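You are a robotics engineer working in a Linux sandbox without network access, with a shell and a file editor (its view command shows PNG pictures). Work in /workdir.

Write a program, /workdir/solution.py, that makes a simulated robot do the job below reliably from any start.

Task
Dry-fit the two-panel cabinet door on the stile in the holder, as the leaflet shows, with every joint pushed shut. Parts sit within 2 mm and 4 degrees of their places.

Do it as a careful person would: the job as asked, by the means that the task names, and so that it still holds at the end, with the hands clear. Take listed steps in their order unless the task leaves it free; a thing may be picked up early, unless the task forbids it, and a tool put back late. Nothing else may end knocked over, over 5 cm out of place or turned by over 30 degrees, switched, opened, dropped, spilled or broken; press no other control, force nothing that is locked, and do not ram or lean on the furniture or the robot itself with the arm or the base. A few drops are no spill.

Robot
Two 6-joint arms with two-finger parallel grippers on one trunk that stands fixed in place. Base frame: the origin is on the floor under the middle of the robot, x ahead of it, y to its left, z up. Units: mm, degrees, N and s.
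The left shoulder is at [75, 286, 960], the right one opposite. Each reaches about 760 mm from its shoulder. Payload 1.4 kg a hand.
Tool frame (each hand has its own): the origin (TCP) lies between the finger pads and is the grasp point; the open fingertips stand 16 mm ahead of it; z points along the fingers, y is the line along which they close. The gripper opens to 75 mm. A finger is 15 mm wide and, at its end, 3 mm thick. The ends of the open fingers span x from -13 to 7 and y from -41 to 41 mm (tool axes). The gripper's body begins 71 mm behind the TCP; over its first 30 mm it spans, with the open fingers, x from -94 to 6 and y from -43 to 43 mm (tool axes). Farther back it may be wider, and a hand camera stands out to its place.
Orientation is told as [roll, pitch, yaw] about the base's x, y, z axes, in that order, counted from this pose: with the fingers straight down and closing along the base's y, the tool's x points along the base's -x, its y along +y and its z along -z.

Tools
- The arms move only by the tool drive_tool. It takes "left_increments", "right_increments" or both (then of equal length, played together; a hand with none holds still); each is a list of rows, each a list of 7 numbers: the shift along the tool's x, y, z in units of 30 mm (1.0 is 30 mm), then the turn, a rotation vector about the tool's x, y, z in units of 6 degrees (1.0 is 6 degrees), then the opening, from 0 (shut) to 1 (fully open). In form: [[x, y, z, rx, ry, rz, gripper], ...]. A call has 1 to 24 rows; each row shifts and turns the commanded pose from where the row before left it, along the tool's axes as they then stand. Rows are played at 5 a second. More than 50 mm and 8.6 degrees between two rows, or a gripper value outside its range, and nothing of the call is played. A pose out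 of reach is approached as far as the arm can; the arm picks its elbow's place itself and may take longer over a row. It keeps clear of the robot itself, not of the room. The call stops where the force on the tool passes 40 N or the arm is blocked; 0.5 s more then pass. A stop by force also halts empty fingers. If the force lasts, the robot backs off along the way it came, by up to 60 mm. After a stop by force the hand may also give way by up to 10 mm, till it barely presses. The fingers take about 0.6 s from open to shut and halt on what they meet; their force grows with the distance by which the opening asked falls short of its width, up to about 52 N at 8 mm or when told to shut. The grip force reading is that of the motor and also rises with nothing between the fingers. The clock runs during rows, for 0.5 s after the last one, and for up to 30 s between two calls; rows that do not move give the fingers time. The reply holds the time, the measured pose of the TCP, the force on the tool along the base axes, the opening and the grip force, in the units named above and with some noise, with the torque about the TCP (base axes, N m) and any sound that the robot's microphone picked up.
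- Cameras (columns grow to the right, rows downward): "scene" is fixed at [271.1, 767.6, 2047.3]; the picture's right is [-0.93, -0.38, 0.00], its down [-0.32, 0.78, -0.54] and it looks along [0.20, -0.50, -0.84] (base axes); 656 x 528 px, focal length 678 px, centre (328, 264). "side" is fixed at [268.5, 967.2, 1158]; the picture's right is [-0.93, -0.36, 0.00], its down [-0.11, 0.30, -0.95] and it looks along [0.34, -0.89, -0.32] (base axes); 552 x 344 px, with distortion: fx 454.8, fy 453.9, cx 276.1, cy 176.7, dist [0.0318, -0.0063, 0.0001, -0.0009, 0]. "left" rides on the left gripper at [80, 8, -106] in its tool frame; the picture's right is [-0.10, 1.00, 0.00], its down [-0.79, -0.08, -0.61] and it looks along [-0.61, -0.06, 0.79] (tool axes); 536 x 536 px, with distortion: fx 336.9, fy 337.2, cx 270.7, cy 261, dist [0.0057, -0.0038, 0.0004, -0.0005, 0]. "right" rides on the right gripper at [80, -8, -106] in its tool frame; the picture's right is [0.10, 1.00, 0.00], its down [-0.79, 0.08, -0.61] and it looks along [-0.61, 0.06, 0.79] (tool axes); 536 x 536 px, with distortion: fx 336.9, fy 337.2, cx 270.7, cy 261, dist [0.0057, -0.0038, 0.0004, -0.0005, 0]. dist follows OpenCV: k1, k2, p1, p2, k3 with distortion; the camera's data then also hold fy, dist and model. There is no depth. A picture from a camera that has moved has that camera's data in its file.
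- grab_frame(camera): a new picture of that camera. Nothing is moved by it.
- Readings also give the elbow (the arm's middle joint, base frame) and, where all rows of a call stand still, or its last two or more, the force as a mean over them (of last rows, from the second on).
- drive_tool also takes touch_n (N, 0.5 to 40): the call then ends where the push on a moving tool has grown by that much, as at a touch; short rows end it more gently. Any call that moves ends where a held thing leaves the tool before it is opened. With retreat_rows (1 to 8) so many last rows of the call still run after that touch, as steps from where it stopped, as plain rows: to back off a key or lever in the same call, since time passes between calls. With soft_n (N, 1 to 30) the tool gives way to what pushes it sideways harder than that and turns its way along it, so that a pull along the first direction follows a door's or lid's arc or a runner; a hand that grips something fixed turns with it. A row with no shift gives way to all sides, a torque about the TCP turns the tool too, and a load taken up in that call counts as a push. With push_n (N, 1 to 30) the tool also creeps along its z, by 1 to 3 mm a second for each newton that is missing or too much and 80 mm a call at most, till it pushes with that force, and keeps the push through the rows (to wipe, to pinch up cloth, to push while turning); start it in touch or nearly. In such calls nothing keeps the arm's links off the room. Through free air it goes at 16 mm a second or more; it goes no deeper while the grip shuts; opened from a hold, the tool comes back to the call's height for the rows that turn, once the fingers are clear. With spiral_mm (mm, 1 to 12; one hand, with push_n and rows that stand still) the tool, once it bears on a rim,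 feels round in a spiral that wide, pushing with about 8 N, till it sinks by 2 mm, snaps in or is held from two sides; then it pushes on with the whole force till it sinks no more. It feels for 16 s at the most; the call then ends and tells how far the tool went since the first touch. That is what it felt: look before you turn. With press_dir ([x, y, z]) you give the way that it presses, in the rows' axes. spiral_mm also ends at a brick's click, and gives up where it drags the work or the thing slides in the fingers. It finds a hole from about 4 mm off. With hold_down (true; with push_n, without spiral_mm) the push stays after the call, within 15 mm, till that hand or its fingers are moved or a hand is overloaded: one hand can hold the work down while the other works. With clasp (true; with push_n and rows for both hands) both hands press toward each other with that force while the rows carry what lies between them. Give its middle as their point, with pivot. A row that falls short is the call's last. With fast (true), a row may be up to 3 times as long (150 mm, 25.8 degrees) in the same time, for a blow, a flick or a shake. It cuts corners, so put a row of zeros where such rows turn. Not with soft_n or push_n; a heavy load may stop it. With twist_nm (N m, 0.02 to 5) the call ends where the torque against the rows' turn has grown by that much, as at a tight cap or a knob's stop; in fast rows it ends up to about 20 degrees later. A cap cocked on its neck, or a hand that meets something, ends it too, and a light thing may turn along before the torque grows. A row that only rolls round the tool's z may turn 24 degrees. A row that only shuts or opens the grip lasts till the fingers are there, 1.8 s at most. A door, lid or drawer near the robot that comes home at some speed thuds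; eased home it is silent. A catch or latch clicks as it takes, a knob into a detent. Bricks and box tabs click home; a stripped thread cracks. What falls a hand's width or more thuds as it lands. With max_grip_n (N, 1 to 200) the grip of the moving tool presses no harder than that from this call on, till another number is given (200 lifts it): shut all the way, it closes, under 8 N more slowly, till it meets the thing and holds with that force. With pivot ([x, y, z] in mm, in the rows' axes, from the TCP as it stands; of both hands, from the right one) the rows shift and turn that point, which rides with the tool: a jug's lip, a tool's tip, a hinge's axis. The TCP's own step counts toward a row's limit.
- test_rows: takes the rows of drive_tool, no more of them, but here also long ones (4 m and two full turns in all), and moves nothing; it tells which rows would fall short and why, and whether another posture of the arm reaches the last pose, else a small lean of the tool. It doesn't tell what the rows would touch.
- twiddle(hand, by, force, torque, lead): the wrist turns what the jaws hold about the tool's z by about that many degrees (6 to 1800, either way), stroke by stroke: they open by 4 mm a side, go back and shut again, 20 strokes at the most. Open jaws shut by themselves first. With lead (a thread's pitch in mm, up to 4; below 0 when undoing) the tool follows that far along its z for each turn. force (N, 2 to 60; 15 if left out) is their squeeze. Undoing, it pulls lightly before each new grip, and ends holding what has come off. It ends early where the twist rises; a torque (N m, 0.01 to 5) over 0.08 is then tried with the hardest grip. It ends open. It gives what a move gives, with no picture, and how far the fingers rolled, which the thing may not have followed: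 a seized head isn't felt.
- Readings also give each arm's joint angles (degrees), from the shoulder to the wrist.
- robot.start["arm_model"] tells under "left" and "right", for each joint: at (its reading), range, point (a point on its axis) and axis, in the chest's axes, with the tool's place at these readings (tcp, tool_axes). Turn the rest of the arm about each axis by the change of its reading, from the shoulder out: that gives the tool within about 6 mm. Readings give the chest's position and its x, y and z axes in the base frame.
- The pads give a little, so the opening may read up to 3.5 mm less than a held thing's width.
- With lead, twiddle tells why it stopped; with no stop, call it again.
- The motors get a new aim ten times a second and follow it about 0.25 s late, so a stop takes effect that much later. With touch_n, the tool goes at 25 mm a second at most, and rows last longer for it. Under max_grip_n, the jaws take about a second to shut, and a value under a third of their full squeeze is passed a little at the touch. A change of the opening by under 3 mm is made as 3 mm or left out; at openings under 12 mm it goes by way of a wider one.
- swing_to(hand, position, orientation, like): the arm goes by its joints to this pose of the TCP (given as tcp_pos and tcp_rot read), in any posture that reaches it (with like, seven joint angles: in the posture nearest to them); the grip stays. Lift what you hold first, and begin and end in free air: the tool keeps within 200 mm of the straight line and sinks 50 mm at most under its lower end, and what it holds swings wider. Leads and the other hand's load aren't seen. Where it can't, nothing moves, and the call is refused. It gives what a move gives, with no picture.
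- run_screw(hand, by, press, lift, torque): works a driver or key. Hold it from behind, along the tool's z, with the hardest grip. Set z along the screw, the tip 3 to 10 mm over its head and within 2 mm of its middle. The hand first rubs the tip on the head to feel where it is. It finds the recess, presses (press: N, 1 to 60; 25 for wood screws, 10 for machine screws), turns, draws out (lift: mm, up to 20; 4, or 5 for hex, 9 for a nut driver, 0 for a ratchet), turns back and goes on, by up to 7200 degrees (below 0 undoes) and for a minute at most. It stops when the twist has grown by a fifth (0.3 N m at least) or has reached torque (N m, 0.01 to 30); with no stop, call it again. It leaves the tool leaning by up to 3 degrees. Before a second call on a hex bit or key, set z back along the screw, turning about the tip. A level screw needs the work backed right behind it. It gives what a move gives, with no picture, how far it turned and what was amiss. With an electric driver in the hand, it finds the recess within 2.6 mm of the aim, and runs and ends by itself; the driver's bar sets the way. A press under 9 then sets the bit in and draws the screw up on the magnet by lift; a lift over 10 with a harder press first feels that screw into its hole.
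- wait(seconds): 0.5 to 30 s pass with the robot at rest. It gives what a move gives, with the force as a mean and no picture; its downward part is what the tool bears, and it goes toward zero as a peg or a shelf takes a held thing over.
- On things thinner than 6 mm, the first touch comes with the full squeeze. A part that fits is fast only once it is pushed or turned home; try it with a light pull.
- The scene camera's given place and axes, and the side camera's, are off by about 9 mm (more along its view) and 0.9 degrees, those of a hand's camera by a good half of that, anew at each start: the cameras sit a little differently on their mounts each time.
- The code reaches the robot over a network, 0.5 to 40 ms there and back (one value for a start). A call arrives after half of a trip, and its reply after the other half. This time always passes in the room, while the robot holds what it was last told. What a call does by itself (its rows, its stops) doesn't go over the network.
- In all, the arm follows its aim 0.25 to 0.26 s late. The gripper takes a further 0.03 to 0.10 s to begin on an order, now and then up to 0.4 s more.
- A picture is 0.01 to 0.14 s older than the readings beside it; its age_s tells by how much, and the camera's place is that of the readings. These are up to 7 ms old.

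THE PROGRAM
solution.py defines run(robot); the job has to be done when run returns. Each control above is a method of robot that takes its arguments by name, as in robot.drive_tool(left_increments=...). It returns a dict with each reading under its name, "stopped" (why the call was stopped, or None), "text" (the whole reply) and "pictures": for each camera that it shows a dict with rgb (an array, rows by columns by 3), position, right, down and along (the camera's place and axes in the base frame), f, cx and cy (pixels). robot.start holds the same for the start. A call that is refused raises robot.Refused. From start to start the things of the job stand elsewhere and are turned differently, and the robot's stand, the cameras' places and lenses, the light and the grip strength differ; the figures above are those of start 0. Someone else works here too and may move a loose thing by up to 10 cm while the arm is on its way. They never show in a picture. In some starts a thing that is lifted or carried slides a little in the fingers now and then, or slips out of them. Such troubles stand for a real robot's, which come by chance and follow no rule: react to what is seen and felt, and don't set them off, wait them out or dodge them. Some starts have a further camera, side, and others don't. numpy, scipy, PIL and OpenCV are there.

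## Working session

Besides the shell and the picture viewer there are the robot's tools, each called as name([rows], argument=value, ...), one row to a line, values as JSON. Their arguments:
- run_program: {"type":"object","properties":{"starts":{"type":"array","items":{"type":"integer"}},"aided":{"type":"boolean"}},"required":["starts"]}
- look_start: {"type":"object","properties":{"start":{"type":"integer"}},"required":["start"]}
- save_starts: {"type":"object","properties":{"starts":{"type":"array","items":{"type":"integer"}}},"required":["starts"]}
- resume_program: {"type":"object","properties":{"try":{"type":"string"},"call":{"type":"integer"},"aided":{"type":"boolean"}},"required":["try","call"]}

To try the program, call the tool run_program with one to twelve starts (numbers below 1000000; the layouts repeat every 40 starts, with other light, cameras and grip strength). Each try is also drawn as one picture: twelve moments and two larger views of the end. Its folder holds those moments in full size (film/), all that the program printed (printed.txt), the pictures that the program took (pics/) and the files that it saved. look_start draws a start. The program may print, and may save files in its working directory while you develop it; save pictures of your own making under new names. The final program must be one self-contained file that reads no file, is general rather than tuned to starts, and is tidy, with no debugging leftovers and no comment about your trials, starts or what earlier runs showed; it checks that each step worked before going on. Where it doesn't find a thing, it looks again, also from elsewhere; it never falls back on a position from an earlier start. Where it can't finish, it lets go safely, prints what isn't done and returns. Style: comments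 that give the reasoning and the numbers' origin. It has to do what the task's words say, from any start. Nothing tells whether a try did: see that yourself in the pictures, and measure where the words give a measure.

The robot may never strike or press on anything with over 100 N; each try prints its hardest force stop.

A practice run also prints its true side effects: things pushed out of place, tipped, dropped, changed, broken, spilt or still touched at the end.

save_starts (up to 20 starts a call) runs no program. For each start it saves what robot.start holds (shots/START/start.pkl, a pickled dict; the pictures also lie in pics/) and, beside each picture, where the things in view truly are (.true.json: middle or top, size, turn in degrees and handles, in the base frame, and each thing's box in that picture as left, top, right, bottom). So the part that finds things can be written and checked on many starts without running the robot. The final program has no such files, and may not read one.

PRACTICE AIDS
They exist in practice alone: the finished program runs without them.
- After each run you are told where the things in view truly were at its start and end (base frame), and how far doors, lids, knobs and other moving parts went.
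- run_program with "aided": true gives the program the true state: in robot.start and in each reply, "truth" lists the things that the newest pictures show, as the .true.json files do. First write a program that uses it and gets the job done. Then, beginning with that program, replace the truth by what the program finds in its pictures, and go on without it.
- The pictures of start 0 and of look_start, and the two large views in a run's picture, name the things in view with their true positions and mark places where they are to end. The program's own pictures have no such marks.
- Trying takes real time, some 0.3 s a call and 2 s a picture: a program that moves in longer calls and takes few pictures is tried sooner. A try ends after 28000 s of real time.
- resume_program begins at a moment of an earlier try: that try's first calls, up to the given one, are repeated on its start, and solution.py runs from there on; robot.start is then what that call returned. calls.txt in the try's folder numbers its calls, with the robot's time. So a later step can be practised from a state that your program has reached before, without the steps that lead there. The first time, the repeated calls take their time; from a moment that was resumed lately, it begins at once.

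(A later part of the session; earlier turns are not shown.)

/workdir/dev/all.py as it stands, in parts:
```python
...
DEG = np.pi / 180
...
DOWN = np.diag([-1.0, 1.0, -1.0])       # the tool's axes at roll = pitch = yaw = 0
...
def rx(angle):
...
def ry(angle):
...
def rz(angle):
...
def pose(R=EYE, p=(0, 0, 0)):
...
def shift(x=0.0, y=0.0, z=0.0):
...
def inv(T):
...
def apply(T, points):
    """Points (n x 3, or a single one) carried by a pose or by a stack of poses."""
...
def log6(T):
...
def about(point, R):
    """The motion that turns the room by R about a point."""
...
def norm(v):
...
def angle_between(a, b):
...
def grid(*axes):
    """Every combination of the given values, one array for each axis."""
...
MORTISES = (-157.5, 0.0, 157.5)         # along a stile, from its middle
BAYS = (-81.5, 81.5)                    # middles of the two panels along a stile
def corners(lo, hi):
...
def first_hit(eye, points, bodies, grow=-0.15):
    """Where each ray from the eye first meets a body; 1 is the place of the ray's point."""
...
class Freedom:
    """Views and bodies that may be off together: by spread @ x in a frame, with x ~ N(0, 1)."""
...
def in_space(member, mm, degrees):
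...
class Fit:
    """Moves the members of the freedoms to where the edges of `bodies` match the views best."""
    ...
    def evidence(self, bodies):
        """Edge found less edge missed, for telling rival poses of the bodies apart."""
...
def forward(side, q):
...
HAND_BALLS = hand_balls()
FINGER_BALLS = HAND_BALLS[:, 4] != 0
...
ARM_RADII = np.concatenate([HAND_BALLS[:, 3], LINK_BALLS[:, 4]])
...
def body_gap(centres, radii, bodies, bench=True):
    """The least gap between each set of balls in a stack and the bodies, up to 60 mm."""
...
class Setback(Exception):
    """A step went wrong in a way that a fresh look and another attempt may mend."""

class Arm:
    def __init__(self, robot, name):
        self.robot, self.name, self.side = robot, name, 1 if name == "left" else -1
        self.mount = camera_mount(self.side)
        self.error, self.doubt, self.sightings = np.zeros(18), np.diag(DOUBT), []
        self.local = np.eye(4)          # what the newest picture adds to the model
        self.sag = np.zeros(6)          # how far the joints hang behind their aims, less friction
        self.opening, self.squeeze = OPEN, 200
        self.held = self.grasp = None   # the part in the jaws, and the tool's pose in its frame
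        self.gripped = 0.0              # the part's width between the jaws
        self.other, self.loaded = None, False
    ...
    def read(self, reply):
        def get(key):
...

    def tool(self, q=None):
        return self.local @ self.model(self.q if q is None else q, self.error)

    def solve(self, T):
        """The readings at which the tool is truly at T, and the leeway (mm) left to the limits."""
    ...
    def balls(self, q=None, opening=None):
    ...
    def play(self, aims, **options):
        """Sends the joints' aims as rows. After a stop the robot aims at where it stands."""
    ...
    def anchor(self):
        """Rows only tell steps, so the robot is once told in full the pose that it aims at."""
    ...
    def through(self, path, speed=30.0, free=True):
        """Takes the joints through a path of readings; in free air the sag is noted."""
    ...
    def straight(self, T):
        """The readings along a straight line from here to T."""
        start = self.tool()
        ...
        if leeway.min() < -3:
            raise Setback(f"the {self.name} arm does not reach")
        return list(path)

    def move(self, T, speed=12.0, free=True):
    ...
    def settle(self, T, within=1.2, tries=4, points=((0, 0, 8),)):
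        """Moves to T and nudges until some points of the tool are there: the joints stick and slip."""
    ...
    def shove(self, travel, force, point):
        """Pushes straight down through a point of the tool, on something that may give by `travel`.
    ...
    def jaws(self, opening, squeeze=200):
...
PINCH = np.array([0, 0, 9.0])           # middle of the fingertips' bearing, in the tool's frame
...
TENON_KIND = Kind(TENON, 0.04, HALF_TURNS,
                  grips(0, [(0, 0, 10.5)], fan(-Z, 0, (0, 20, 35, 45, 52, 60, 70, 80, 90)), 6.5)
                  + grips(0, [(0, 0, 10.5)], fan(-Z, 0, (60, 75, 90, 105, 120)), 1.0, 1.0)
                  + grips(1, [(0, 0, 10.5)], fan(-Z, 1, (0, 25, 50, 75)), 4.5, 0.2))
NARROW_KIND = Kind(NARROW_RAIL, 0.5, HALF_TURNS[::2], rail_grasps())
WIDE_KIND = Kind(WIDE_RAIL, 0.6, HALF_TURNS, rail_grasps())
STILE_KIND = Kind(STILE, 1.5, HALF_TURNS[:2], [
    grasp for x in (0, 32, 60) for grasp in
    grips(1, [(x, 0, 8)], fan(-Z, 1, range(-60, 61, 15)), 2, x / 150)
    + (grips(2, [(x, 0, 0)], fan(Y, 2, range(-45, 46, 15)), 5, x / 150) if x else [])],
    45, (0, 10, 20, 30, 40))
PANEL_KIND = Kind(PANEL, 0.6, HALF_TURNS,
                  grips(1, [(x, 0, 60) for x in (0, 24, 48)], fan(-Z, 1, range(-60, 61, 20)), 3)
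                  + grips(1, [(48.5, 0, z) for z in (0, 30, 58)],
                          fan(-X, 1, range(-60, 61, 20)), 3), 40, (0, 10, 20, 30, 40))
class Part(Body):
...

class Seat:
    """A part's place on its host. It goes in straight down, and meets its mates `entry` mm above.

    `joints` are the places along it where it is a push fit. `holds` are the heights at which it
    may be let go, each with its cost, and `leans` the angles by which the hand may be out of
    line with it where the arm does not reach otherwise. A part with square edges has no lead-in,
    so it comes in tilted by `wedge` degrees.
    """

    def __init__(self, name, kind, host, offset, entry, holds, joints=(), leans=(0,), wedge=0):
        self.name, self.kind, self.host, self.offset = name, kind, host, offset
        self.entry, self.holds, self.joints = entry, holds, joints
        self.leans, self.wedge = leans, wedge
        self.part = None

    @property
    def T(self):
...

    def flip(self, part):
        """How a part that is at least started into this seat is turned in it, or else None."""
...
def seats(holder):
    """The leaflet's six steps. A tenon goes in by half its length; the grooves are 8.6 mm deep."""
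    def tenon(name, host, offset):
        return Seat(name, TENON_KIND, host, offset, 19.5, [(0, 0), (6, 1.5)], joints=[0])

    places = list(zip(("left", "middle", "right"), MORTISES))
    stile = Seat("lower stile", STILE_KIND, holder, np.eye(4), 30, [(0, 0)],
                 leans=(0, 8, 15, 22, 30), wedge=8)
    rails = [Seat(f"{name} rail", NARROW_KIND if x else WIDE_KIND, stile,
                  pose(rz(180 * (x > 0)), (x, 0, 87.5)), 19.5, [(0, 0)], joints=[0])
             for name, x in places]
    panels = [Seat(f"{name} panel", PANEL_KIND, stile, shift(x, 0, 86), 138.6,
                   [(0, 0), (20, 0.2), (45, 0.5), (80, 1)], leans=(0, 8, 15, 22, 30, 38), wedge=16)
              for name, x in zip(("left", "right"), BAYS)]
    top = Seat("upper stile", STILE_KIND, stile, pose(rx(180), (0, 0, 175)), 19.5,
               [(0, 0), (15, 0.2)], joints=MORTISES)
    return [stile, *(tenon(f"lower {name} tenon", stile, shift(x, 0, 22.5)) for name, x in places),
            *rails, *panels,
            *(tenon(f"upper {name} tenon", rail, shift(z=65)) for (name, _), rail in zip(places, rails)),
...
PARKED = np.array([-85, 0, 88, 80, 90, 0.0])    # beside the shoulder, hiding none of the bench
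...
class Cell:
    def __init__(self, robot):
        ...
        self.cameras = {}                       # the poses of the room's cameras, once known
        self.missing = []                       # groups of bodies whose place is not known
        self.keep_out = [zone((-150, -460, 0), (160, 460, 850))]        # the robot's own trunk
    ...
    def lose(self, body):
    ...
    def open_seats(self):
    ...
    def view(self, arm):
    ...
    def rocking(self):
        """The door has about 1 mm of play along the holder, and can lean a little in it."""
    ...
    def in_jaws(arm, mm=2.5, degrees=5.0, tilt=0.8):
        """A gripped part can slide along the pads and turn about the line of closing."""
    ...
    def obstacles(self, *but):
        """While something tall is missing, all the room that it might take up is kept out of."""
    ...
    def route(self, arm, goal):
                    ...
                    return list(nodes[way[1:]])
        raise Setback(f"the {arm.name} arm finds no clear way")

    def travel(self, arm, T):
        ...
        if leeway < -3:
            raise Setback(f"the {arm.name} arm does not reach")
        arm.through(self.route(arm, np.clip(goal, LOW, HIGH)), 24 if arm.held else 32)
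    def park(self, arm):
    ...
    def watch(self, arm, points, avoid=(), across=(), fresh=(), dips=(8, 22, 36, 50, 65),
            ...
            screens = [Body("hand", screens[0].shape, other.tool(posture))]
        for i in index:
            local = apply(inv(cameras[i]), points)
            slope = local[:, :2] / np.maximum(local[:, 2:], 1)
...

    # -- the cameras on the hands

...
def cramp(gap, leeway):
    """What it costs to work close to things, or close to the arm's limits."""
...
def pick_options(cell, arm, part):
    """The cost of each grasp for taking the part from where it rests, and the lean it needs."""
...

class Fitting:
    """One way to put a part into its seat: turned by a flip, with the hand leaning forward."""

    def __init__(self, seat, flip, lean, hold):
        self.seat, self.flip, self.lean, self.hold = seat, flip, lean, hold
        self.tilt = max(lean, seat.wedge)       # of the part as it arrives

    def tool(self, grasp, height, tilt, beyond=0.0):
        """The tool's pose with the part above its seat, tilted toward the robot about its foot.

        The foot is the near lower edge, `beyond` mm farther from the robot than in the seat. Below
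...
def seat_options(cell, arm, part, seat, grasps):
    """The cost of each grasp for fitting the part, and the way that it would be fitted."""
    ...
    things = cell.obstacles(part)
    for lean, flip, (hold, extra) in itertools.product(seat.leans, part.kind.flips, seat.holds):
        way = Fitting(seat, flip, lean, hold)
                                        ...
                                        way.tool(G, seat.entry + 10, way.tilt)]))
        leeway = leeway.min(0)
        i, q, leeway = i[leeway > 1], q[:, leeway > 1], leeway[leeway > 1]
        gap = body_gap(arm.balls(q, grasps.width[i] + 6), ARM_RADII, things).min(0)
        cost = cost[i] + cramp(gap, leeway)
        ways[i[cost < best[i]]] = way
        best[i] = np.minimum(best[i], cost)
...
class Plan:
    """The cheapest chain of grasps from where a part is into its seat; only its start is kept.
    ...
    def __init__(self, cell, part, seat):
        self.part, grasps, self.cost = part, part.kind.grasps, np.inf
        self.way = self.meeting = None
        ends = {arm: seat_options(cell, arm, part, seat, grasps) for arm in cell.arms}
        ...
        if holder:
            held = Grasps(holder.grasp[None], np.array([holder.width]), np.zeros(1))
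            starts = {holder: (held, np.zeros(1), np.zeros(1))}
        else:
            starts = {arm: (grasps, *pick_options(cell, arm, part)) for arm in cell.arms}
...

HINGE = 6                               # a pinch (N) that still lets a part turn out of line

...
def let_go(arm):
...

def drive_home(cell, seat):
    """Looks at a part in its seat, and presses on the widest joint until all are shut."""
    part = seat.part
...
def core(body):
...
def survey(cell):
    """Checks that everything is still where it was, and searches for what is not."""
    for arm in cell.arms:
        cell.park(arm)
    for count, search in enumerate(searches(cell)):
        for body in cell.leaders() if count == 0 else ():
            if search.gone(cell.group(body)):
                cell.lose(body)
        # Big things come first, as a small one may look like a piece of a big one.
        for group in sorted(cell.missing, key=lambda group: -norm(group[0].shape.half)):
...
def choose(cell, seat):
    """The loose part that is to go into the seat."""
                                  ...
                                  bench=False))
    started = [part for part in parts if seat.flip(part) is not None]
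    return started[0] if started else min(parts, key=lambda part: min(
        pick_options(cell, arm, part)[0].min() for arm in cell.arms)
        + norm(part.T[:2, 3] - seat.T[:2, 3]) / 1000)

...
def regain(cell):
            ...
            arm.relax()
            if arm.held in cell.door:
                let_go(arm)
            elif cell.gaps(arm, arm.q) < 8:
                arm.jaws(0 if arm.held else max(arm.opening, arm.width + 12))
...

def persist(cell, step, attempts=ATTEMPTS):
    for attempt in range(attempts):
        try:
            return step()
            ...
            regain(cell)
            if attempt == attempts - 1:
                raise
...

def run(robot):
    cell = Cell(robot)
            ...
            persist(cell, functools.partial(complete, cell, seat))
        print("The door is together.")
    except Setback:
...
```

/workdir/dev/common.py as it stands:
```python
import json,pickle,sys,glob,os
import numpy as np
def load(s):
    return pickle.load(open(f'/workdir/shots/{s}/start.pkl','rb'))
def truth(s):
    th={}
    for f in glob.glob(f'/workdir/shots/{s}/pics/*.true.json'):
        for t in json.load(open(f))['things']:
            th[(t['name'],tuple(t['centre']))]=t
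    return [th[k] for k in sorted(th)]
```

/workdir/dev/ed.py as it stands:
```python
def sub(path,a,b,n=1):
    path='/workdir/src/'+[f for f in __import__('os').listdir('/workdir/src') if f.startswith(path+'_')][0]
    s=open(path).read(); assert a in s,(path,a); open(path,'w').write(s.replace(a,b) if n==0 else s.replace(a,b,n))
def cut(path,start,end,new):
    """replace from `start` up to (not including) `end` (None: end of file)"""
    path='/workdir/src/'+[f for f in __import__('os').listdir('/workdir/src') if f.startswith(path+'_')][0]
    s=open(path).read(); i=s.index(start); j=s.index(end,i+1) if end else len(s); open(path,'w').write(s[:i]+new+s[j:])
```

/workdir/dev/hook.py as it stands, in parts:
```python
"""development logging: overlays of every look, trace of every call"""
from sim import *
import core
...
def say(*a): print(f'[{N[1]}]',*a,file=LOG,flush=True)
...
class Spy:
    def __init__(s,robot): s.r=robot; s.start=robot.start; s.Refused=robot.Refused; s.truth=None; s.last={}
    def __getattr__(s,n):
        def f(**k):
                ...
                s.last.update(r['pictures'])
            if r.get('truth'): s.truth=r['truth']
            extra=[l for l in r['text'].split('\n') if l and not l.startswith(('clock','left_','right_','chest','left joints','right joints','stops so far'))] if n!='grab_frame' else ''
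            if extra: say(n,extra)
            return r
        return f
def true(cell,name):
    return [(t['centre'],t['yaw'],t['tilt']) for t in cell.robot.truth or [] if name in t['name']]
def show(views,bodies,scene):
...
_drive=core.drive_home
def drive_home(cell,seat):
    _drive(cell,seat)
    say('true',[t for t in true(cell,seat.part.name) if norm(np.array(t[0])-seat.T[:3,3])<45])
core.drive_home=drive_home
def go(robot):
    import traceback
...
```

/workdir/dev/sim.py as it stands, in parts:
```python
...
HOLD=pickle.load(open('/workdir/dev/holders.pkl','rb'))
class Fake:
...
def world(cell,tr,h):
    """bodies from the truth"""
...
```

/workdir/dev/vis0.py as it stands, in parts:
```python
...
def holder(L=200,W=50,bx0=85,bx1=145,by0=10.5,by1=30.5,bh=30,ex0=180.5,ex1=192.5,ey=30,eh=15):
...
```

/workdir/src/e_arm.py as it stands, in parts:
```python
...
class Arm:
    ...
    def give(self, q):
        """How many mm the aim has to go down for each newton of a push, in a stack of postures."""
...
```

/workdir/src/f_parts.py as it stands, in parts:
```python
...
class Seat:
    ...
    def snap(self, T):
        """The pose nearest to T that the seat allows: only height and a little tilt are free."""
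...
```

```bash
cd /workdir; PYTHONPATH=dev python3 - <<'E'
from ed import *
sub('e','''

class Arm:''','''

class NoWay(Setback):
    """A move could not be planned; nothing has moved."""


class Arm:''')
sub('e','raise Setback(f"the {self.name} arm does not reach")','raise NoWay(f"the {self.name} arm does not reach")')
sub('g','raise Setback(f"the {arm.name} arm finds no clear way")','raise NoWay(f"the {arm.name} arm finds no clear way")')
sub('g','raise Setback(f"the {arm.name} arm does not reach")','raise NoWay(f"the {arm.name} arm does not reach")')
cut('g',"        for i in index:\n            local","    # -- the cameras on the hands",'''        local = apply(inv(cameras), points)
        slope = local[..., :2] / np.maximum(local[..., 2:], 1)
        seen = (np.abs(slope) < 0.72).all(2) & (slope[..., 1] < -0.05)
        index = index[np.argsort((cost - 5 * seen.mean(1))[index])][:120]
        for i in index:
            seen[i] &= first_hit(cameras[i, :3, 3], points, screens + walls) > 1
        for i in index[np.argsort((cost - 5 * seen.mean(1))[index])][:15:3]:
            with contextlib.suppress(NoWay):
                return self.travel(arm, cameras[i] @ inv(arm.mount))
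        raise NoWay(f"the {arm.name} arm finds no place to look from")

    def attend(self, arm, poses, points):
        """Brings the arm to the first of its poses, with the other hand watching from the side."""
        watch = functools.partial(self.watch, arm.other, points, avoid=arm.solve(np.array(poses))[0],
                                  across=[(poses[0] @ arm.mount)[:3, 2]])
        try:
            watch()
            self.travel(arm, poses[0])
        except NoWay as e:
            say('NOWAY', e)
            with contextlib.suppress(NoWay):
                self.park(arm.other)
            self.travel(arm, poses[0])
            with contextlib.suppress(NoWay):
                watch()

''')
sub('g',"        self.missing = [] ","        self.setbacks = 0                       # at the present step\n        self.missing = [] ")
# ---- seats
cut('f',"class Seat:","    @property",'''class Seat:
    """A part's place on its host. It goes in straight down, and meets its mates `entry` mm above.

    Each of its `ways` is an angle by which the hand may be out of line with it (where the arm
    does not reach otherwise), a height at which the hand lets go, and the cost of that. `joints`
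    are the places along it where it is a push fit, and `pushes` the forces that the grip passes
    on. A part with square edges has no lead-in, so it comes in tilted by `wedge` degrees.
    """

    def __init__(self, name, kind, host, offset, entry, ways, joints=(), pushes=(), wedge=0):
        self.name, self.kind, self.host, self.offset = name, kind, host, offset
        self.entry, self.ways, self.joints = entry, ways, joints
        self.pushes, self.wedge = pushes, wedge
        self.part = None

''')
cut('f',"    def tenon(name","    return [stile,",'''    def tenon(name, host, offset):
        return Seat(name, TENON_KIND, host, offset, 19.5, [(0, 0, 0), (0, 6, 0.8)], [0], (14, 22))

    places = list(zip(("left", "middle", "right"), MORTISES))
    stile = Seat("lower stile", STILE_KIND, holder, np.eye(4), 30, wedge=8, ways=[(0, 0, 0)]
                 + [(lean, 24, 0.3 + (lean / 12) ** 2) for lean in (4, 8, 12, 15, 19, 24, 30)])
    rails = [Seat(f"{name} rail", NARROW_KIND if x else WIDE_KIND, stile,
                  pose(rz(180 * (x > 0)), (x, 0, 87.5)), 19.5, [(0, 0, 0)], [0], (16, 26, 34))
             for name, x in places]
    panels = [Seat(f"{name} panel", PANEL_KIND, stile, shift(x, 0, 86), 138.6, wedge=16,
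                   ways=[(lean, hold, hold / 80 + lean / 30 + (lean / 25) ** 2)
                         for lean in (0, 8, 15, 22, 30, 38) for hold in (0, 20, 45, 80)])
              for name, x in zip(("left", "right"), BAYS)]
    top = Seat("upper stile", STILE_KIND, stile, pose(rx(180), (0, 0, 175)), 19.5,
               [(0, 0, 0), (0, 9, 0.2), (0, 14, 0.5)], MORTISES, (16,))
''')
cut('h',"class Fitting:","    def tool(",'''class Fitting:
    """One way to put a part into its seat: turned by a flip, with the hand leaning forward."""

    def __init__(self, seat, flip, lean, hold):
        self.seat, self.flip, self.lean, self.hold = seat, flip, lean, hold
        self.tilt = max(lean, seat.wedge)       # of the part as it arrives
        # A squat part that is let go at the mouth rights itself by its weight.
        self.last_tilt = lean if hold > seat.entry - 8 else 0

''')
cut('h',"    for lean, flip, (hold, extra)","        leeway = leeway.min(0)\n        i, q",'''    for (lean, hold, extra), flip in itertools.product(seat.ways, part.kind.flips):
        way = Fitting(seat, flip, lean, hold)
        cost = grasps.cost + extra
        i = np.flatnonzero(cost < best)
        G = grasps.T[i]
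        last = way.tool(G, hold, way.last_tilt)
        q, leeway = arm.solve(np.array([last, last @ shift(z=-25),
                                        way.tool(G, seat.entry - 2, way.last_tilt),
                                        way.tool(G, seat.entry + 10, way.tilt)]))
''')
sub('h',"        cost = cost[i] + cramp(gap, leeway)\n        ways","        cost = cost[i] + cramp(gap, leeway) + bool(seat.joints) * arm.give(q[0]) / 25\n        ways")
sub('h',"""        self.part, grasps, self.cost = part, part.kind.grasps, np.inf
""","""        self.part, grasps, self.cost = part, part.kind.grasps[:], np.inf
        # What has failed is not just repeated: each setback makes the choice more random.
        grasps.cost = grasps.cost + cell.rng.uniform(0, 0.2 * cell.setbacks, len(grasps.cost))
""")
sub('h',"np.array([holder.width]), np.zeros(1))\n","np.array([holder.width]),\n                          np.array([0.5 * max(cell.setbacks - 1, 0)]))\n")
sub('i',"HINGE = 6 ","HINGE = 8 ")
sub('l',"        + norm(part.T[:2, 3] - seat.T[:2, 3]) / 1000)","        + part.T[0, 3] / 200)")
sub('l',"""    started = [""","""    # The hand's camera trails below it, so the parts nearest to the robot are in its way.
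    started = [""")
sub('l',"""

def persist""","""    for arm in cell.arms:
        with contextlib.suppress(Setback):
            if not arm.held:
                cell.park(arm)


def persist""")
sub('l',"    for attempt in range(attempts):\n        try:","    for cell.setbacks in range(attempts):\n        try:")
sub('l',"if attempt == attempts - 1:","if cell.setbacks == attempts - 1:")
sub('l',"""            if arm.held in cell.door:
                let_go(arm)
            elif cell.gaps""","""            if cell.gaps""")
sub('l',"""        print("The door is together.")""","""        persist(cell, functools.partial(finish, cell))
        print("The door is together.")""")
sub('l',"def run(robot):",'''def finish(cell):
    """A last firm push over each rail shuts whatever joint below still gapes by a hair."""
    top = cell.seats[-1]
    complete(cell, top)
    for x in top.joints:
        press(cell, top, x, FORCES[2:3])
    if not drive_home(cell, top):
        raise Setback("the joints do not shut")


def run(robot):''')
sub('l',"    drive_home(cell, seat)\n","    drive_home(cell, seat)      # if it stays a little proud, the parts above will push it home\n")
E
cat > src/j_fitting.py <<'E'


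# ---------------------------------------------------------------------------
# Putting a part into its seat, and pushing it home
# ---------------------------------------------------------------------------

SHUT = 0.9                              # a joint with a smaller gap (mm) is taken as shut
FORCES = (18, 27, 35, 41)               # push fits take up to about 25 N; the robot stops at 40
# What the pictures cannot resolve is searched for, a little way along and across the door.
SEARCH = ((0, 0), (0, 0), (0, 1.5), (0, -1.5), (1.5, 0), (-1.5, 0))


def look_at_joint(cell, freedom, reach=12):
    """Both hand cameras look, so that neither has to judge a distance along its line of sight."""
    standing = cell.door and cell.door[0] not in freedom.members
    freedoms = [freedom] + [cell.rocking() for _ in range(bool(standing))]
    views = [cell.view(arm) for arm in cell.arms]
    for _ in range(3):
        if cell.look(cell.arms, freedoms, reach, views).found:
            return
        freedom.spread, reach = 2 * freedom.spread, 1.7 * reach
    raise Setback("the part is not seen at its seat")


def lower_edge(arm, way):
    """The two ends of the held part's lower edge, in the tool's frame."""
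    half, up = way.seat.kind.shape.half, np.sign(way.seat.T[2, 2])
    return apply(inv(way.flip @ arm.grasp), [(s * half[0], 0, -half[2] * up) for s in (-1, 1)])


def line_up(cell, arm, way, offset):
    """Brings the part's lower edge to just above where it goes in."""
    seat = way.seat
    beyond = seat.kind.shape.half[1] * 0.8 if seat.wedge else 0
    for height in (7, 4, 4, 4, 4):
        look_at_joint(cell, cell.in_jaws(arm))
        goal = shift(*offset) @ way.tool(arm.grasp, seat.entry + height, way.tilt, beyond)
        ends = lower_edge(arm, way)
        off = apply(arm.tool(), ends) - apply(goal, ends)
        say('line', height, off.ravel())
        if height == 4 and norm(off[:, :2]).max() < 1.0 and np.abs(off[:, 2]).max() < 3:
            return
        arm.settle(goal, 0.8, points=ends)


def plug_in(cell, arm, way, offset):
    """Lowers a part onto its tapered tenons; tells whether it went past their tips."""
    seat, part = way.seat, arm.held
    arm.move(shift(*offset) @ way.tool(arm.grasp, seat.entry - 3, 0), speed=3)
    say('down', seat.misses(part.T).ravel(), arm.force)
    if seat.misses(part.T)[:, 2].max() > seat.entry - 3.5:
        arm.shove(4, 6)
    look_at_joint(cell, cell.in_jaws(arm))
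    say('plug', seat.misses(part.T).ravel(), arm.force)
    misses = seat.misses(part.T)
    return misses[:, 2].max() < seat.entry - 2 and np.abs(misses[:, :2]).max() < 4


def wedge_in(cell, arm, way, offset):
    """Sets the tilted part's foot into the slot, draws it against the near wall and rights it.

    The arm is too soft to press by overshooting, so it is told the forces: down, and toward itself.
    """
    seat, part, grasp = way.seat, arm.held, arm.grasp

    def go(stages, down, back, point=lower_edge(arm, way).mean(0)):
        path, _ = arm.solve(np.array([shift(*offset) @ way.tool(grasp, seat.entry - depth, tilt, beyond)
                                      for depth, tilt, beyond in stages]))
        arm.through(list(path), 8, force=-down * Z - back * X, point=point)
        say('wedge', np.array(stages[-1]), seat.misses(part.T).ravel(), arm.force, arm.width)

    go([(2, way.tilt, 0.8 * seat.kind.shape.half[1])], 2, 0)
    go([(3, way.tilt, 0)], 2.5, 3.5)
    if way.tilt > way.lean:
        go([(4, tilt, 0) for tilt in np.linspace(way.tilt, way.lean, 4)], 2.5, 2)
    if way.lean > way.last_tilt:
        arm.jaws(0, HINGE)
        go([(5, tilt, 0) for tilt in np.linspace(way.lean, 0, 6)], 2.5, 0)
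        arm.grasp = inv(shift(z=seat.entry) @ seat.T @ way.flip) @ way.tool(grasp, seat.entry, 0)
    if not way.last_tilt:
        go([(10, 0, 0), (18, 0, 0)], 2, 0, PINCH)
    look_at_joint(cell, cell.in_jaws(arm, 3, 3, tilt=3))
    misses = seat.misses(part.T)
    say('wedged', misses.ravel(), log6(inv(seat.T @ way.flip) @ part.T))
    if misses[:, 2].max() > seat.entry - (0.5 if way.last_tilt else 7) or np.abs(misses[:, :2]).max() > 4:
        return False
    if not way.last_tilt:
        go([(depth, 0, 0) for depth in np.linspace(22, seat.entry - way.hold, 8)], 2, 0, PINCH)
    return True


def push_home(cell, arm, way):
    """Pushes a gripped part down to where it is to be let go, unless it slides in the jaws."""
    seat, part, grasp = way.seat, arm.held, arm.grasp
    for force in seat.pushes or (5, 5):
        gap = seat.misses(part.T)[:, 2].mean() - way.hold
        if gap < SHUT or norm(log6(inv(grasp) @ arm.grasp)[:3]) > 2.5:
            return
        arm.shove(gap, force)
        say('push', force, seat.misses(part.T).ravel(), arm.force, 'give %.1f' % arm.give(arm.q))
        look_at_joint(cell, cell.in_jaws(arm, 3))
        say('   seen', seat.misses(part.T).ravel(), log6(inv(grasp) @ arm.grasp))


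def in_seat(seat, part, mm):
    """A part in its seat can slide up and down, rock a little, and has some play."""
    half = seat.kind.shape.half
    foot = part.T @ shift(z=(10 - half[2]) * np.sign(part.T[2, 2]))
    rock = min(1.5, mm / half[0] / DEG)
    return Freedom([part], foot, [0.5, 0.3, mm, 1.0, rock, min(1.0, 0.3 / half[0] / DEG)])


def follow_down(cell, way, part):
    """Finds a loose-fitting part that was let go: it may have slid home, part way, or not at all."""
    seat, perched = way.seat, part.T
    views = [cell.view(arm) for arm in cell.arms]
    cell.bodies.remove(part)
    cell.look(cell.arms, views=views)
    cell.bodies.append(part)
    results = []
    for height in (None, *np.arange(0, seat.misses(perched)[:, 2].max() + 4, 8)):
        part.T = perched if height is None else shift(z=height) @ seat.T @ way.flip
        fit = Fit(views, [part], cell.bodies, [in_space(part, 3, 4) if height is None
                                               else in_seat(seat, part, 3)], 12)
        results.append((fit.evidence([part]) * (0.9 if height is None else 1), part.T))
    evidence, part.T = max(results, key=lambda result: result[0])
    say('followed', np.array([e for e, _ in results]), seat.misses(part.T).ravel())
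    if evidence < 0:
        cell.lose(part)
        raise Setback(f"the {part.name} is gone from its seat")


def fit_part(cell, plan, part):
    arm, way, seat = plan.arm, plan.way, plan.way.seat
    half = seat.kind.shape.half
    mouth = seat.T[:3, 3] + Z * (seat.entry - half[2])
    cell.attend(arm, [way.tool(arm.grasp, seat.entry + 16, way.tilt),
                      way.tool(arm.grasp, way.hold, way.last_tilt)],
                mouth + corners((-half[0], 0, 3), (half[0], 0, 25)) @ cell.holder.T[:3, :3].T)
    for along, across in SEARCH:
        offset = cell.holder.T[:3, :3] @ (along, across, 0)
        line_up(cell, arm, way, offset)
        grasp, above = arm.grasp, arm.tool()
        if (wedge_in if seat.wedge else plug_in)(cell, arm, way, offset):
            break
        arm.move(shift(z=above[2, 3] - arm.tool()[2, 3] + 3) @ arm.tool())
        if arm.squeeze == HINGE:
            arm.grasp = grasp
            arm.jaws(0)
    else:
        raise Setback(f"the {part.name} does not go in")
    if not way.last_tilt:
        with contextlib.suppress(Setback):
            push_home(cell, arm, way)
    let_go(arm)
    part.examined = True
    if not seat.joints:
        follow_down(cell, way, part)
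    if seat.flip(part) is None:
        raise Setback(f"the {part.name} has not gone into its seat")
    cell.seat(seat, part, way.flip)


def press_pose(cell, arm, part, point):
    """The cheapest way to set the shut fingertips on a point, and the tool's point that bears."""
    heading, pitch, roll = grid(range(-90, 91, 15), range(0, 76, 6), range(-90, 91, 30))
    R = rz(heading) @ ry(-pitch) @ DOWN @ rz(roll - heading)
    # The tips' lowest edge bears; it is set a little short, as the tips' end holds better on a
    # narrow top than their flank.
    tip = corners((-4.5, -2.5, 16), (3.5, 2.5, 16))
    low = np.exp(-(R @ tip.T)[:, 2] / 0.5)
    bearing = (low / low.sum(1, keepdims=True)) @ tip
    T = pose(R, point - (R @ bearing[..., None])[..., 0])
    q, leeway = arm.solve(np.array([shift(z=14) @ T, shift(z=-8) @ T]))
    # Closing across the door, the tips would be narrow enough to sink into a mortise.
    i = np.flatnonzero((leeway.min(0) > 8) & (np.abs(R[:, 0, 1]) < 0.75))
    gap = body_gap(arm.balls(q[1, i], 0), ARM_RADII, cell.obstacles(part))
    above = body_gap(arm.balls(q[0, i], 0)[:, :len(HAND_BALLS)][:, ~FINGER_BALLS],
                     HAND_BALLS[~FINGER_BALLS, 3], [part]) - 15
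    cost = np.full(len(T), np.inf)
    cost[i] = (pitch[i] / 40 + np.abs(roll[i]) / 300 + arm.give(q[1, i]) / 10
               + cramp(np.minimum(gap, above), leeway.min(0)[i]))
    best = cost.argmin()
    return cost[best], T[best], bearing[best]


def lowered(seat, part, x, by):
    """Where the part is if it has gone down at x; a long one then turns about its other end."""
    if len(seat.joints) < 2 or not x:
        return shift(z=-by) @ part.T
    return part.T @ about(-x * X, ry(by / (2 * x) / DEG * np.sign(part.T[2, 2])))


def press(cell, seat, x, forces):
    """Presses on a part's top at x along it, harder and harder, until that joint has gone down."""
    part = seat.part

    def spot():
        return apply(part.T, (x, 0, part.shape.half[2] * np.sign(part.T[2, 2])))

    def gap():
        return np.interp(x, part.shape.half[0] * np.array([-1, 1]), seat.misses(part.T)[:, 2])

    def look(mm):
        look_at_joint(cell, in_seat(seat, part, mm))
        part.T = seat.snap(part.T)

    options = [(*press_pose(cell, arm, part, spot()), arm) for arm in cell.arms]
    cost, T, bearing, arm = min(options, key=lambda option: option[0])
    if np.isinf(cost):
        raise NoWay("no hand reaches where the part has to be pressed")
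    start = gap()
    arm.jaws(0)
    cell.attend(arm, [shift(z=14) @ T, T], spot() + corners((0, -25, 2), (0, 25, 20)))
    for height in (6, 3):
        look(1.5)
        T[:3, 3] = spot() - T[:3, :3] @ bearing
        arm.settle(shift(z=height) @ T, points=[bearing])
    arm.move(shift(z=-2) @ T, speed=3)
    for force in forces:
        before = apply(arm.tool(), bearing)[2]
        arm.shove(min(gap(), 7), force, bearing)
        sunk = max(before - apply(arm.tool(), bearing)[2], 0)
        part.T = lowered(seat, part, x, min(sunk, gap()))
        look(1.5 + sunk / 2)
        astray = apply(arm.tool(), bearing) - spot()
        say('press', arm.name, x, force, 'give %.1f pitch %.0f sunk %.1f' % (arm.give(arm.q), angle_between(T[:3, 2], -Z), sunk), seat.misses(part.T).ravel(), astray)
        if gap() < max(SHUT, start - 7 if x else 0) or norm(astray) > 5:
            break
    arm.move(shift(z=20) @ arm.tool())


def inspect(cell, seat):
    """Measures how far a part stands proud of its seat, looking from elsewhere if need be."""
    part = seat.part
    for arm in (None, *cell.arms):
        with contextlib.suppress(Setback):
            if arm:
                cell.watch(arm, apply(part.T, part.shape.vertices) + 3 * Z, fresh=[arm.q])
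            look_at_joint(cell, in_seat(seat, part, 2.5))
            say('seated', seat.name, seat.misses(part.T).ravel(), log6(inv(cell.holder.T) @ cell.door[0].T))
            if seat.flip(part) is not None:
                gaps, part.T = seat.gaps(part.T), seat.snap(part.T)
                return gaps
    cell.lose(part)
    raise Setback(f"the {part.name} is not in its seat")


def drive_home(cell, seat):
    """Presses on a part's widest joint until all are shut; tells whether they are."""
    for _ in range(4 * max(len(seat.joints), 1)):
        gaps = inspect(cell, seat)
        if gaps.max() < SHUT:
            return True
        press(cell, seat, (seat.joints or [0])[gaps.argmax()], FORCES if seat.joints else (6, 12))
    return inspect(cell, seat).max() < 1.5 * SHUT
E
python3 - <<'E'
s=open('/workdir/dev/hook.py').read()
s=s.replace("""    _drive(cell,seat)
    say('true',[t for t in true(cell,seat.part.name) if norm(np.array(t[0])-seat.T[:3,3])<45])
""","""    r=_drive(cell,seat)
    say('true',r,[t for t in true(cell,seat.part.name) if norm(np.array(t[0])-seat.T[:3,3])<45])
    return r
""")
s=s.replace("""            if r.get('truth'): s.truth=r['truth']
""","""            if r.get('truth'):
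                s.truth=r['truth']
                for t in s.truth:
                    if t['name'] in ('tenon block','panel stand'):
                        p=np.r_[t['centre'],t['yaw']]; o=s.seen.setdefault(t['name'],p)
                        if norm(p-o)>2.5: say('MOVED',t['name'],p-o); s.seen[t['name']]=p
""").replace("s.last={}","s.last={}; s.seen={}")
s=s.replace("def go(robot):",'''_complete=core.complete
def complete(cell,seat):
    dump(cell,f'state{N[1]:04d}.pkl'); _complete(cell,seat)
core.complete=complete
_regain=core.regain
def regain(cell):
    dump(cell,f'setback{N[1]:04d}.pkl'); _regain(cell)
core.regain=regain
def resume(robot,path):
    import traceback
    robot=Spy(robot); cell=undump(path,robot)
    for a in cell.arms: a.read(robot.start); a.anchor()
    try:
        for seat in cell.open_seats(): persist(cell,functools.partial(complete,cell,seat))
        persist(cell,functools.partial(finish,cell))
    except Exception: say(traceback.format_exc()[-1500:]); print('EXC')
    print('calls',N[1])
def go(robot):''')
open('/workdir/dev/hook.py','w').write(s)
open('/workdir/dev/sim.py','a').write('''
import core as _c
_named={id(v):k for k,v in vars(_c).items() if isinstance(v,(Shape,Kind))}
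def dump(cell,path):
    class P(pickle.Pickler):
        def persistent_id(s,o): return 'robot' if o is cell.robot else _named.get(id(o))
    with open(path,'wb') as f: P(f).dump(cell)
def undump(path,robot=None):
    class U(pickle.Unpickler):
        def persistent_load(s,k): return robot if k=='robot' else getattr(_c,k)
    return U(open(path,'rb')).load()
''')
E
sed -i 's/^from sim import \*$/from sim import */' dev/hook.py; PYTHONPATH=dev python3 -c "
from sim import *
import sim
print(sim._c, len(sim._named))"; python3 -m pyflakes dev/all.py 2>/dev/null | grep -v "'say'\|'show'" | head
```

```text
Traceback (most recent call last):
  File "<string>", line 2, in <module>
    from sim import *
  File "/workdir/dev/sim.py", line 1, in <module>
    from core import *
  File "/workdir/dev/core.py", line 3, in <module>
    exec(compile(_src,'/workdir/dev/all.py','exec')); open('/workdir/dev/all.py','w').write(_src)
    ~~~~^^^^^^^^^^^^^^^^^^^^^^^^^^^^^^^^^^^^^^^^^^^^
  File "/workdir/dev/all.py", line 7, in <module>
    import cv2
ModuleNotFoundError: No module named 'cv2'
```

```bash
cd /workdir; echo $PYTHONPATH; cd dev; python3 -c "
from sim import *
import sim
print(sim._c, len(sim._named))"; python3 -m pyflakes all.py 2>&1 | grep -v "'say'\|'show'" | head
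cat > t9.py <<'E'
from sim import *
import core as C
C.say=lambda *a:0
for n in map(int,sys.argv[1:]):
    cell=Cell(Fake(n)); h=HOLD[n][1]; h=np.round((h[:2]-[-3,-10])/50)*50+[-3,-10]; W=world(cell,truth(n),h); out=[]; t0=time.time()
    for a in cell.arms: a.q=PARKED
    pool=W['stile']+W['rail']+W['tenon']+W['panel']; cell.seats=seats(cell.holder)
    for s in cell.seats:
        try: p=choose(cell,s)
        except Setback: p=Part('x',s.kind,s.T); cell.bodies.append(p); out.append('none')
        else:
          if s.flip(p) is not None: out.append('in')
          else:
            P=Plan(cell,p,s); e=min((seat_options(cell,a,p,s,p.kind.grasps) for a in cell.arms),key=lambda o:o[0].min()); w=P.way or e[1][e[0].argmin()]
            out.append('%s%.1f%s'%(p.name[0],P.cost,'' if P.way else 'H')+('' if s.kind not in (STILE_KIND,PANEL_KIND) else '(%s,%s,%s)'%(int(P.lean) if np.isfinite(P.cost) else '-',w and w.lean,w and w.hold)))
        p.T=s.T; p.carrier=None; cell.seat(s,p,np.eye(4))
    print(n,h.astype(int),' '.join(out),'%.0fs'%(time.time()-t0),flush=True)
E
sed -i '/cell.fixed=\[cell.holder\]/d' sim.py; (python3 t9.py 0 6 14 37 38 > o1.txt 2>&1 &  python3 t9.py 5 12 36 17 35 > o2.txt 2>&1; wait); cat o1.txt o2.txt
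```

```text
<module 'core' from '/workdir/dev/core.py'> 14
python3.13: No module named pyflakes
0 [647 -60] s3.0(10,12,24) t2.0H t0.8 t0.7 n0.9 w0.7 n1.8H pinfH(-,0,20) pinfH(-,38,0) t2.7H t0.9 t1.5 s2.2(0,0,14) 9s
6 [647  90] s7.1(40,19,24) t2.0H t2.1H t0.8 n0.8 w0.8 n1.8H p6.6H(30,38,0) p6.4H(40,8,45) t2.7H t2.1H t1.6 s2.2(0,0,14) 10s
14 [647  90] sinfH(-,15,24) t2.0H t0.8 t0.8 n0.7 w2.1H n3.2H p6.0H(20,38,0) p5.6H(30,8,45) t1.9 t2.1H t1.6 s2.4(0,0,14) 10s
37 [647  90] s2.6(0,15,24) t2.0H t0.8 t0.8 n0.9 w2.1H n2.1H p5.8H(20,38,0) p6.2H(40,8,45) t2.9H t2.1H t1.6 s2.2(0,0,14) 9s
38 [647  40] s3.2(10,15,24) t2.0H t2.3H t0.7 n1.2 w0.7 n1.7H p8.0H(40,38,0) pinfH(-,22,45) t2.8H t2.1H t1.5 s2.2(0,0,14) 9s
5 [597 -60] s1.7(20,8,24) t2.0H t0.7 t0.7 n0.7 w0.7 n1.6H p2.9H(20,0,20) p4.4(30,30,0) t2.7H t0.7 t1.4 s2.1(0,0,14) 14s
12 [547 -10] s0.8(0,0,0) t1.9H t0.7 t0.6 n0.7 w0.6 n1.5H p1.4(0,8,20) p1.1(10,15,0) t2.4H t0.7 t1.4 s2.1(0,0,14) 15s
36 [ 597 -110] in t1.0 t0.7 t0.7 n0.7 w1.1 n1.6H p3.8H(30,0,20) pinfH(-,30,0) t2.6H t0.7 t1.4 s2.2(0,0,14) 10s
17 [647  90] in t1.3 t2.0H t0.8 n1.2 w1.3 n2.1H p7.9H(40,38,0) pinfH(-,8,45) t2.7H t2.1H t1.6 s2.2(0,0,14) 8s
35 [647 -10] in t2.1H t0.8 t0.7 n1.1 w1.1 n1.8H p6.4H(30,22,45) p7.7H(40,30,45) t2.9H t2.2H t1.5 s2.3(0,0,14) 8s
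```

```bash
cd /workdir/dev; cat > t13.py <<'E'
from sim import *
import core as C
C.say=lambda *a:0
PANEL_KIND.leans=(0,)
for n in map(int,sys.argv[1:]):
    cell=Cell(Fake(n)); h=HOLD[n][1]; h=np.round((h[:2]-[-3,-10])/50)*50+[-3,-10]; W=world(cell,truth(n),h)
    if 'stand' not in W: print(n,'no stand'); continue
    for a in cell.arms: a.q=PARKED
    cell.seats=seats(cell.holder)
    cell.bodies=[b for b in cell.bodies if b not in W['rail'] and b is not max(W['stile'],key=lambda p:p.T[0,3])]
    for s in cell.seats[:7]:
        p=Part('x',s.kind,s.T); cell.bodies.append(p); cell.seat(s,p,np.eye(4))
    st=W['stand']; ps=sorted(W['panel'],key=lambda p:p.T[0,3]); T0=[b.T for b in [st]+ps]
    ax=st.T[:3,0]*np.sign(st.T[1,0]); out=[]
    for ang in (0,-12,12,-25,25,-40,40):
        M=about(T0[0][:3,3]+np.sign(ang)*31*ax,rz(ang))
        for b,T in zip([st]+ps,T0): b.T=M@T
        c=[]
        for p in ps:
            c.append(min(pick_options(cell,a,p)[0].min() for a in cell.arms)); cell.bodies.remove(p)
        cell.bodies+=ps; out.append('%d:%s'%(ang,'/'.join('%.1f'%x if np.isfinite(x) else '-' for x in c)))
    print(n,h[0].astype(int),T0[0][:2,3].round().astype(int),'%3.0f'%(np.degrees(np.arctan2(-ax[0],ax[1]))),' '.join(out),flush=True)
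E
(python3 t13.py $(seq 0 19) > o1.txt 2>&1 &  python3 t13.py $(seq 20 39) > o2.txt 2>&1; wait); cat o1.txt o2.txt
```

```text
0 647 [ 788 -310]   4 0:-/- -12:-/- 12:-/- -25:-/- 25:-/- -40:-/- 40:-/-
1 597 [ 615 -354]   0 0:-/- -12:-/- 12:0.2/- -25:0.1/- 25:0.0/- -40:0.0/0.0 40:0.0/0.0
2 547 [ 678 -324] -21 0:-/- -12:0.0/0.4 12:-/- -25:0.0/0.0 25:-/- -40:0.0/0.0 40:-/-
3 497 [ 614 -393] -37 0:0.0/0.2 -12:0.0/0.0 12:0.4/- -25:0.0/0.0 25:-/- -40:0.0/0.0 40:-/-
4 547 [ 606 -242]  -6 0:0.3/- -12:0.0/- 12:-/- -25:0.0/0.0 25:-/- -40:0.0/0.0 40:0.0/-
5 597 [ 674 -358]  11 0:-/- -12:-/- 12:-/- -25:-/- 25:0.0/- -40:-/- 40:0.0/0.2
6 647 [ 689 -270]   0 0:-/- -12:-/- 12:-/- -25:0.3/0.6 25:-/- -40:0.0/0.0 40:0.0/-
7 597 [ 702 -232] -39 0:0.0/0.0 -12:0.0/0.0 12:0.0/0.3 -25:0.0/0.0 25:-/- -40:0.0/0.0 40:-/-
8 547 [ 567 -378]  -4 0:0.4/- -12:0.2/- 12:0.0/- -25:0.0/0.4 25:0.0/- -40:0.0/0.0 40:0.0/0.0
9 547 [ 624 -308] -32 0:0.0/0.0 -12:0.0/0.0 12:0.1/- -25:0.0/0.0 25:-/- -40:0.0/0.0 40:-/-
10 597 [ 703 -216]   2 0:-/- -12:-/- 12:-/- -25:0.2/- 25:-/- -40:0.0/0.0 40:-/-
11 597 [ 674 -267] -33 0:0.0/0.0 -12:0.0/0.0 12:-/- -25:0.0/0.0 25:-/- -40:0.0/0.0 40:-/-
12 547 [ 602 -372] -36 0:0.0/0.0 -12:0.0/0.0 12:0.1/- -25:0.0/0.0 25:-/- -40:0.0/0.0 40:-/-
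13 547 [ 590 -258]   9 0:-/- -12:-/- 12:0.0/- -25:0.0/- 25:0.0/0.3 -40:0.0/0.0 40:0.0/0.0
14 647 [ 652 -220]   8 0:-/- -12:-/- 12:0.4/- -25:0.3/- 25:0.2/- -40:0.0/0.0 40:0.0/0.3
15 597 [ 689 -404] -13 0:-/- -12:-/- 12:-/- -25:0.3/0.5 25:-/- -40:0.0/0.0 40:-/-
16 497 [ 612 -360] -18 0:0.5/- -12:0.0/- 12:-/- -25:0.0/0.0 25:-/- -40:0.0/0.0 40:0.0/0.4
17 647 [ 742 -242]   7 0:-/- -12:-/- 12:-/- -25:-/- 25:-/- -40:0.0/- 40:0.1/-
18 497 [ 584 -421]  -8 0:-/- -12:-/- 12:0.0/- -25:0.0/- 25:0.2/0.0 -40:0.0/0.0 40:0.1/0.0
19 597 [ 724 -310] -22 0:-/- -12:0.1/0.5 12:-/- -25:0.0/0.0 25:-/- -40:0.0/0.0 40:-/-
20 547 [ 687 -317] -35 0:0.0/0.3 -12:0.0/0.0 12:-/- -25:0.0/0.0 25:-/- -40:0.0/0.0 40:-/-
21 597 [ 641 -291]  -2 0:-/- -12:-/- 12:-/- -25:0.0/- 25:0.5/- -40:0.0/0.0 40:0.0/-
22 497 [ 614 -364]  34 0:0.3/0.0 -12:0.0/0.1 12:0.2/0.0 -25:0.5/- 25:0.0/- -40:-/- 40:0.0/0.0
23 497 [ 656 -388]  17 0:0.1/- -12:-/- 12:0.0/0.0 -25:-/- 25:0.0/0.0 -40:-/- 40:0.0/0.0
24 597 [ 607 -249]  -2 0:-/- -12:0.0/- 12:-/- -25:0.0/0.0 25:0.2/- -40:0.0/0.0 40:0.0/-
25 597 [ 671 -299]  27 0:0.3/- -12:-/- 12:0.0/- -25:-/- 25:0.0/0.0 -40:-/- 40:0.0/0.0
26 547 [ 634 -404]  28 0:-/0.3 -12:0.7/- 12:0.0/- -25:-/- 25:0.0/0.0 -40:-/- 40:0.0/0.0
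27 547 [ 684 -184]   1 0:-/- -12:-/- 12:-/- -25:0.0/0.2 25:-/- -40:0.0/0.0 40:-/-
28 547 [ 653 -413] -35 0:0.2/- -12:0.0/0.0 12:-/- -25:0.0/0.0 25:-/- -40:0.0/0.0 40:-/-
29 547 [ 611 -378]  -2 0:-/- -12:-/- 12:-/- -25:0.1/- 25:0.2/0.9 -40:0.0/0.0 40:0.0/-
30 547 [ 694 -390]  -5 0:-/- -12:-/- 12:-/- -25:-/- 25:1.0/- -40:0.0/0.1 40:0.5/0.2
31 547 [ 680 -342]  33 0:-/0.1 -12:-/- 12:-/0.7 -25:-/- 25:0.0/0.8 -40:-/- 40:0.0/0.5
32 597 [ 648 -436]   9 0:-/- -12:-/- 12:0.1/- -25:-/- 25:0.0/- -40:-/- 40:0.0/0.0
33 547 [ 594 -426] -13 0:-/- -12:0.6/- 12:-/- -25:0.0/- 25:0.0/- -40:0.0/0.0 40:0.0/0.1
34 547 [ 604 -320]  32 0:0.0/0.0 -12:0.0/- 12:0.0/0.0 -25:-/- 25:0.0/0.0 -40:-/- 40:0.0/0.0
35 647 [ 700 -315]  13 0:-/- -12:-/- 12:-/- -25:-/- 25:0.1/- -40:-/- 40:0.0/-
36 597 [ 724 -308]  13 0:-/- -12:-/- 12:-/- -25:-/- 25:-/- -40:0.5/- 40:-/-
37 647 [ 692 -278]  20 0:-/- -12:-/- 12:0.0/- -25:-/- 25:0.0/0.2 -40:-/- 40:0.0/0.0
38 647 [ 757 -287]   2 0:-/- -12:-/- 12:-/- -25:-/- 25:-/- -40:0.0/- 40:-/-
39 547 [ 662 -320]   9 0:-/- -12:-/- 12:-/- -25:-/- 25:0.4/0.6 -40:0.0/0.5 40:0.0/-
```

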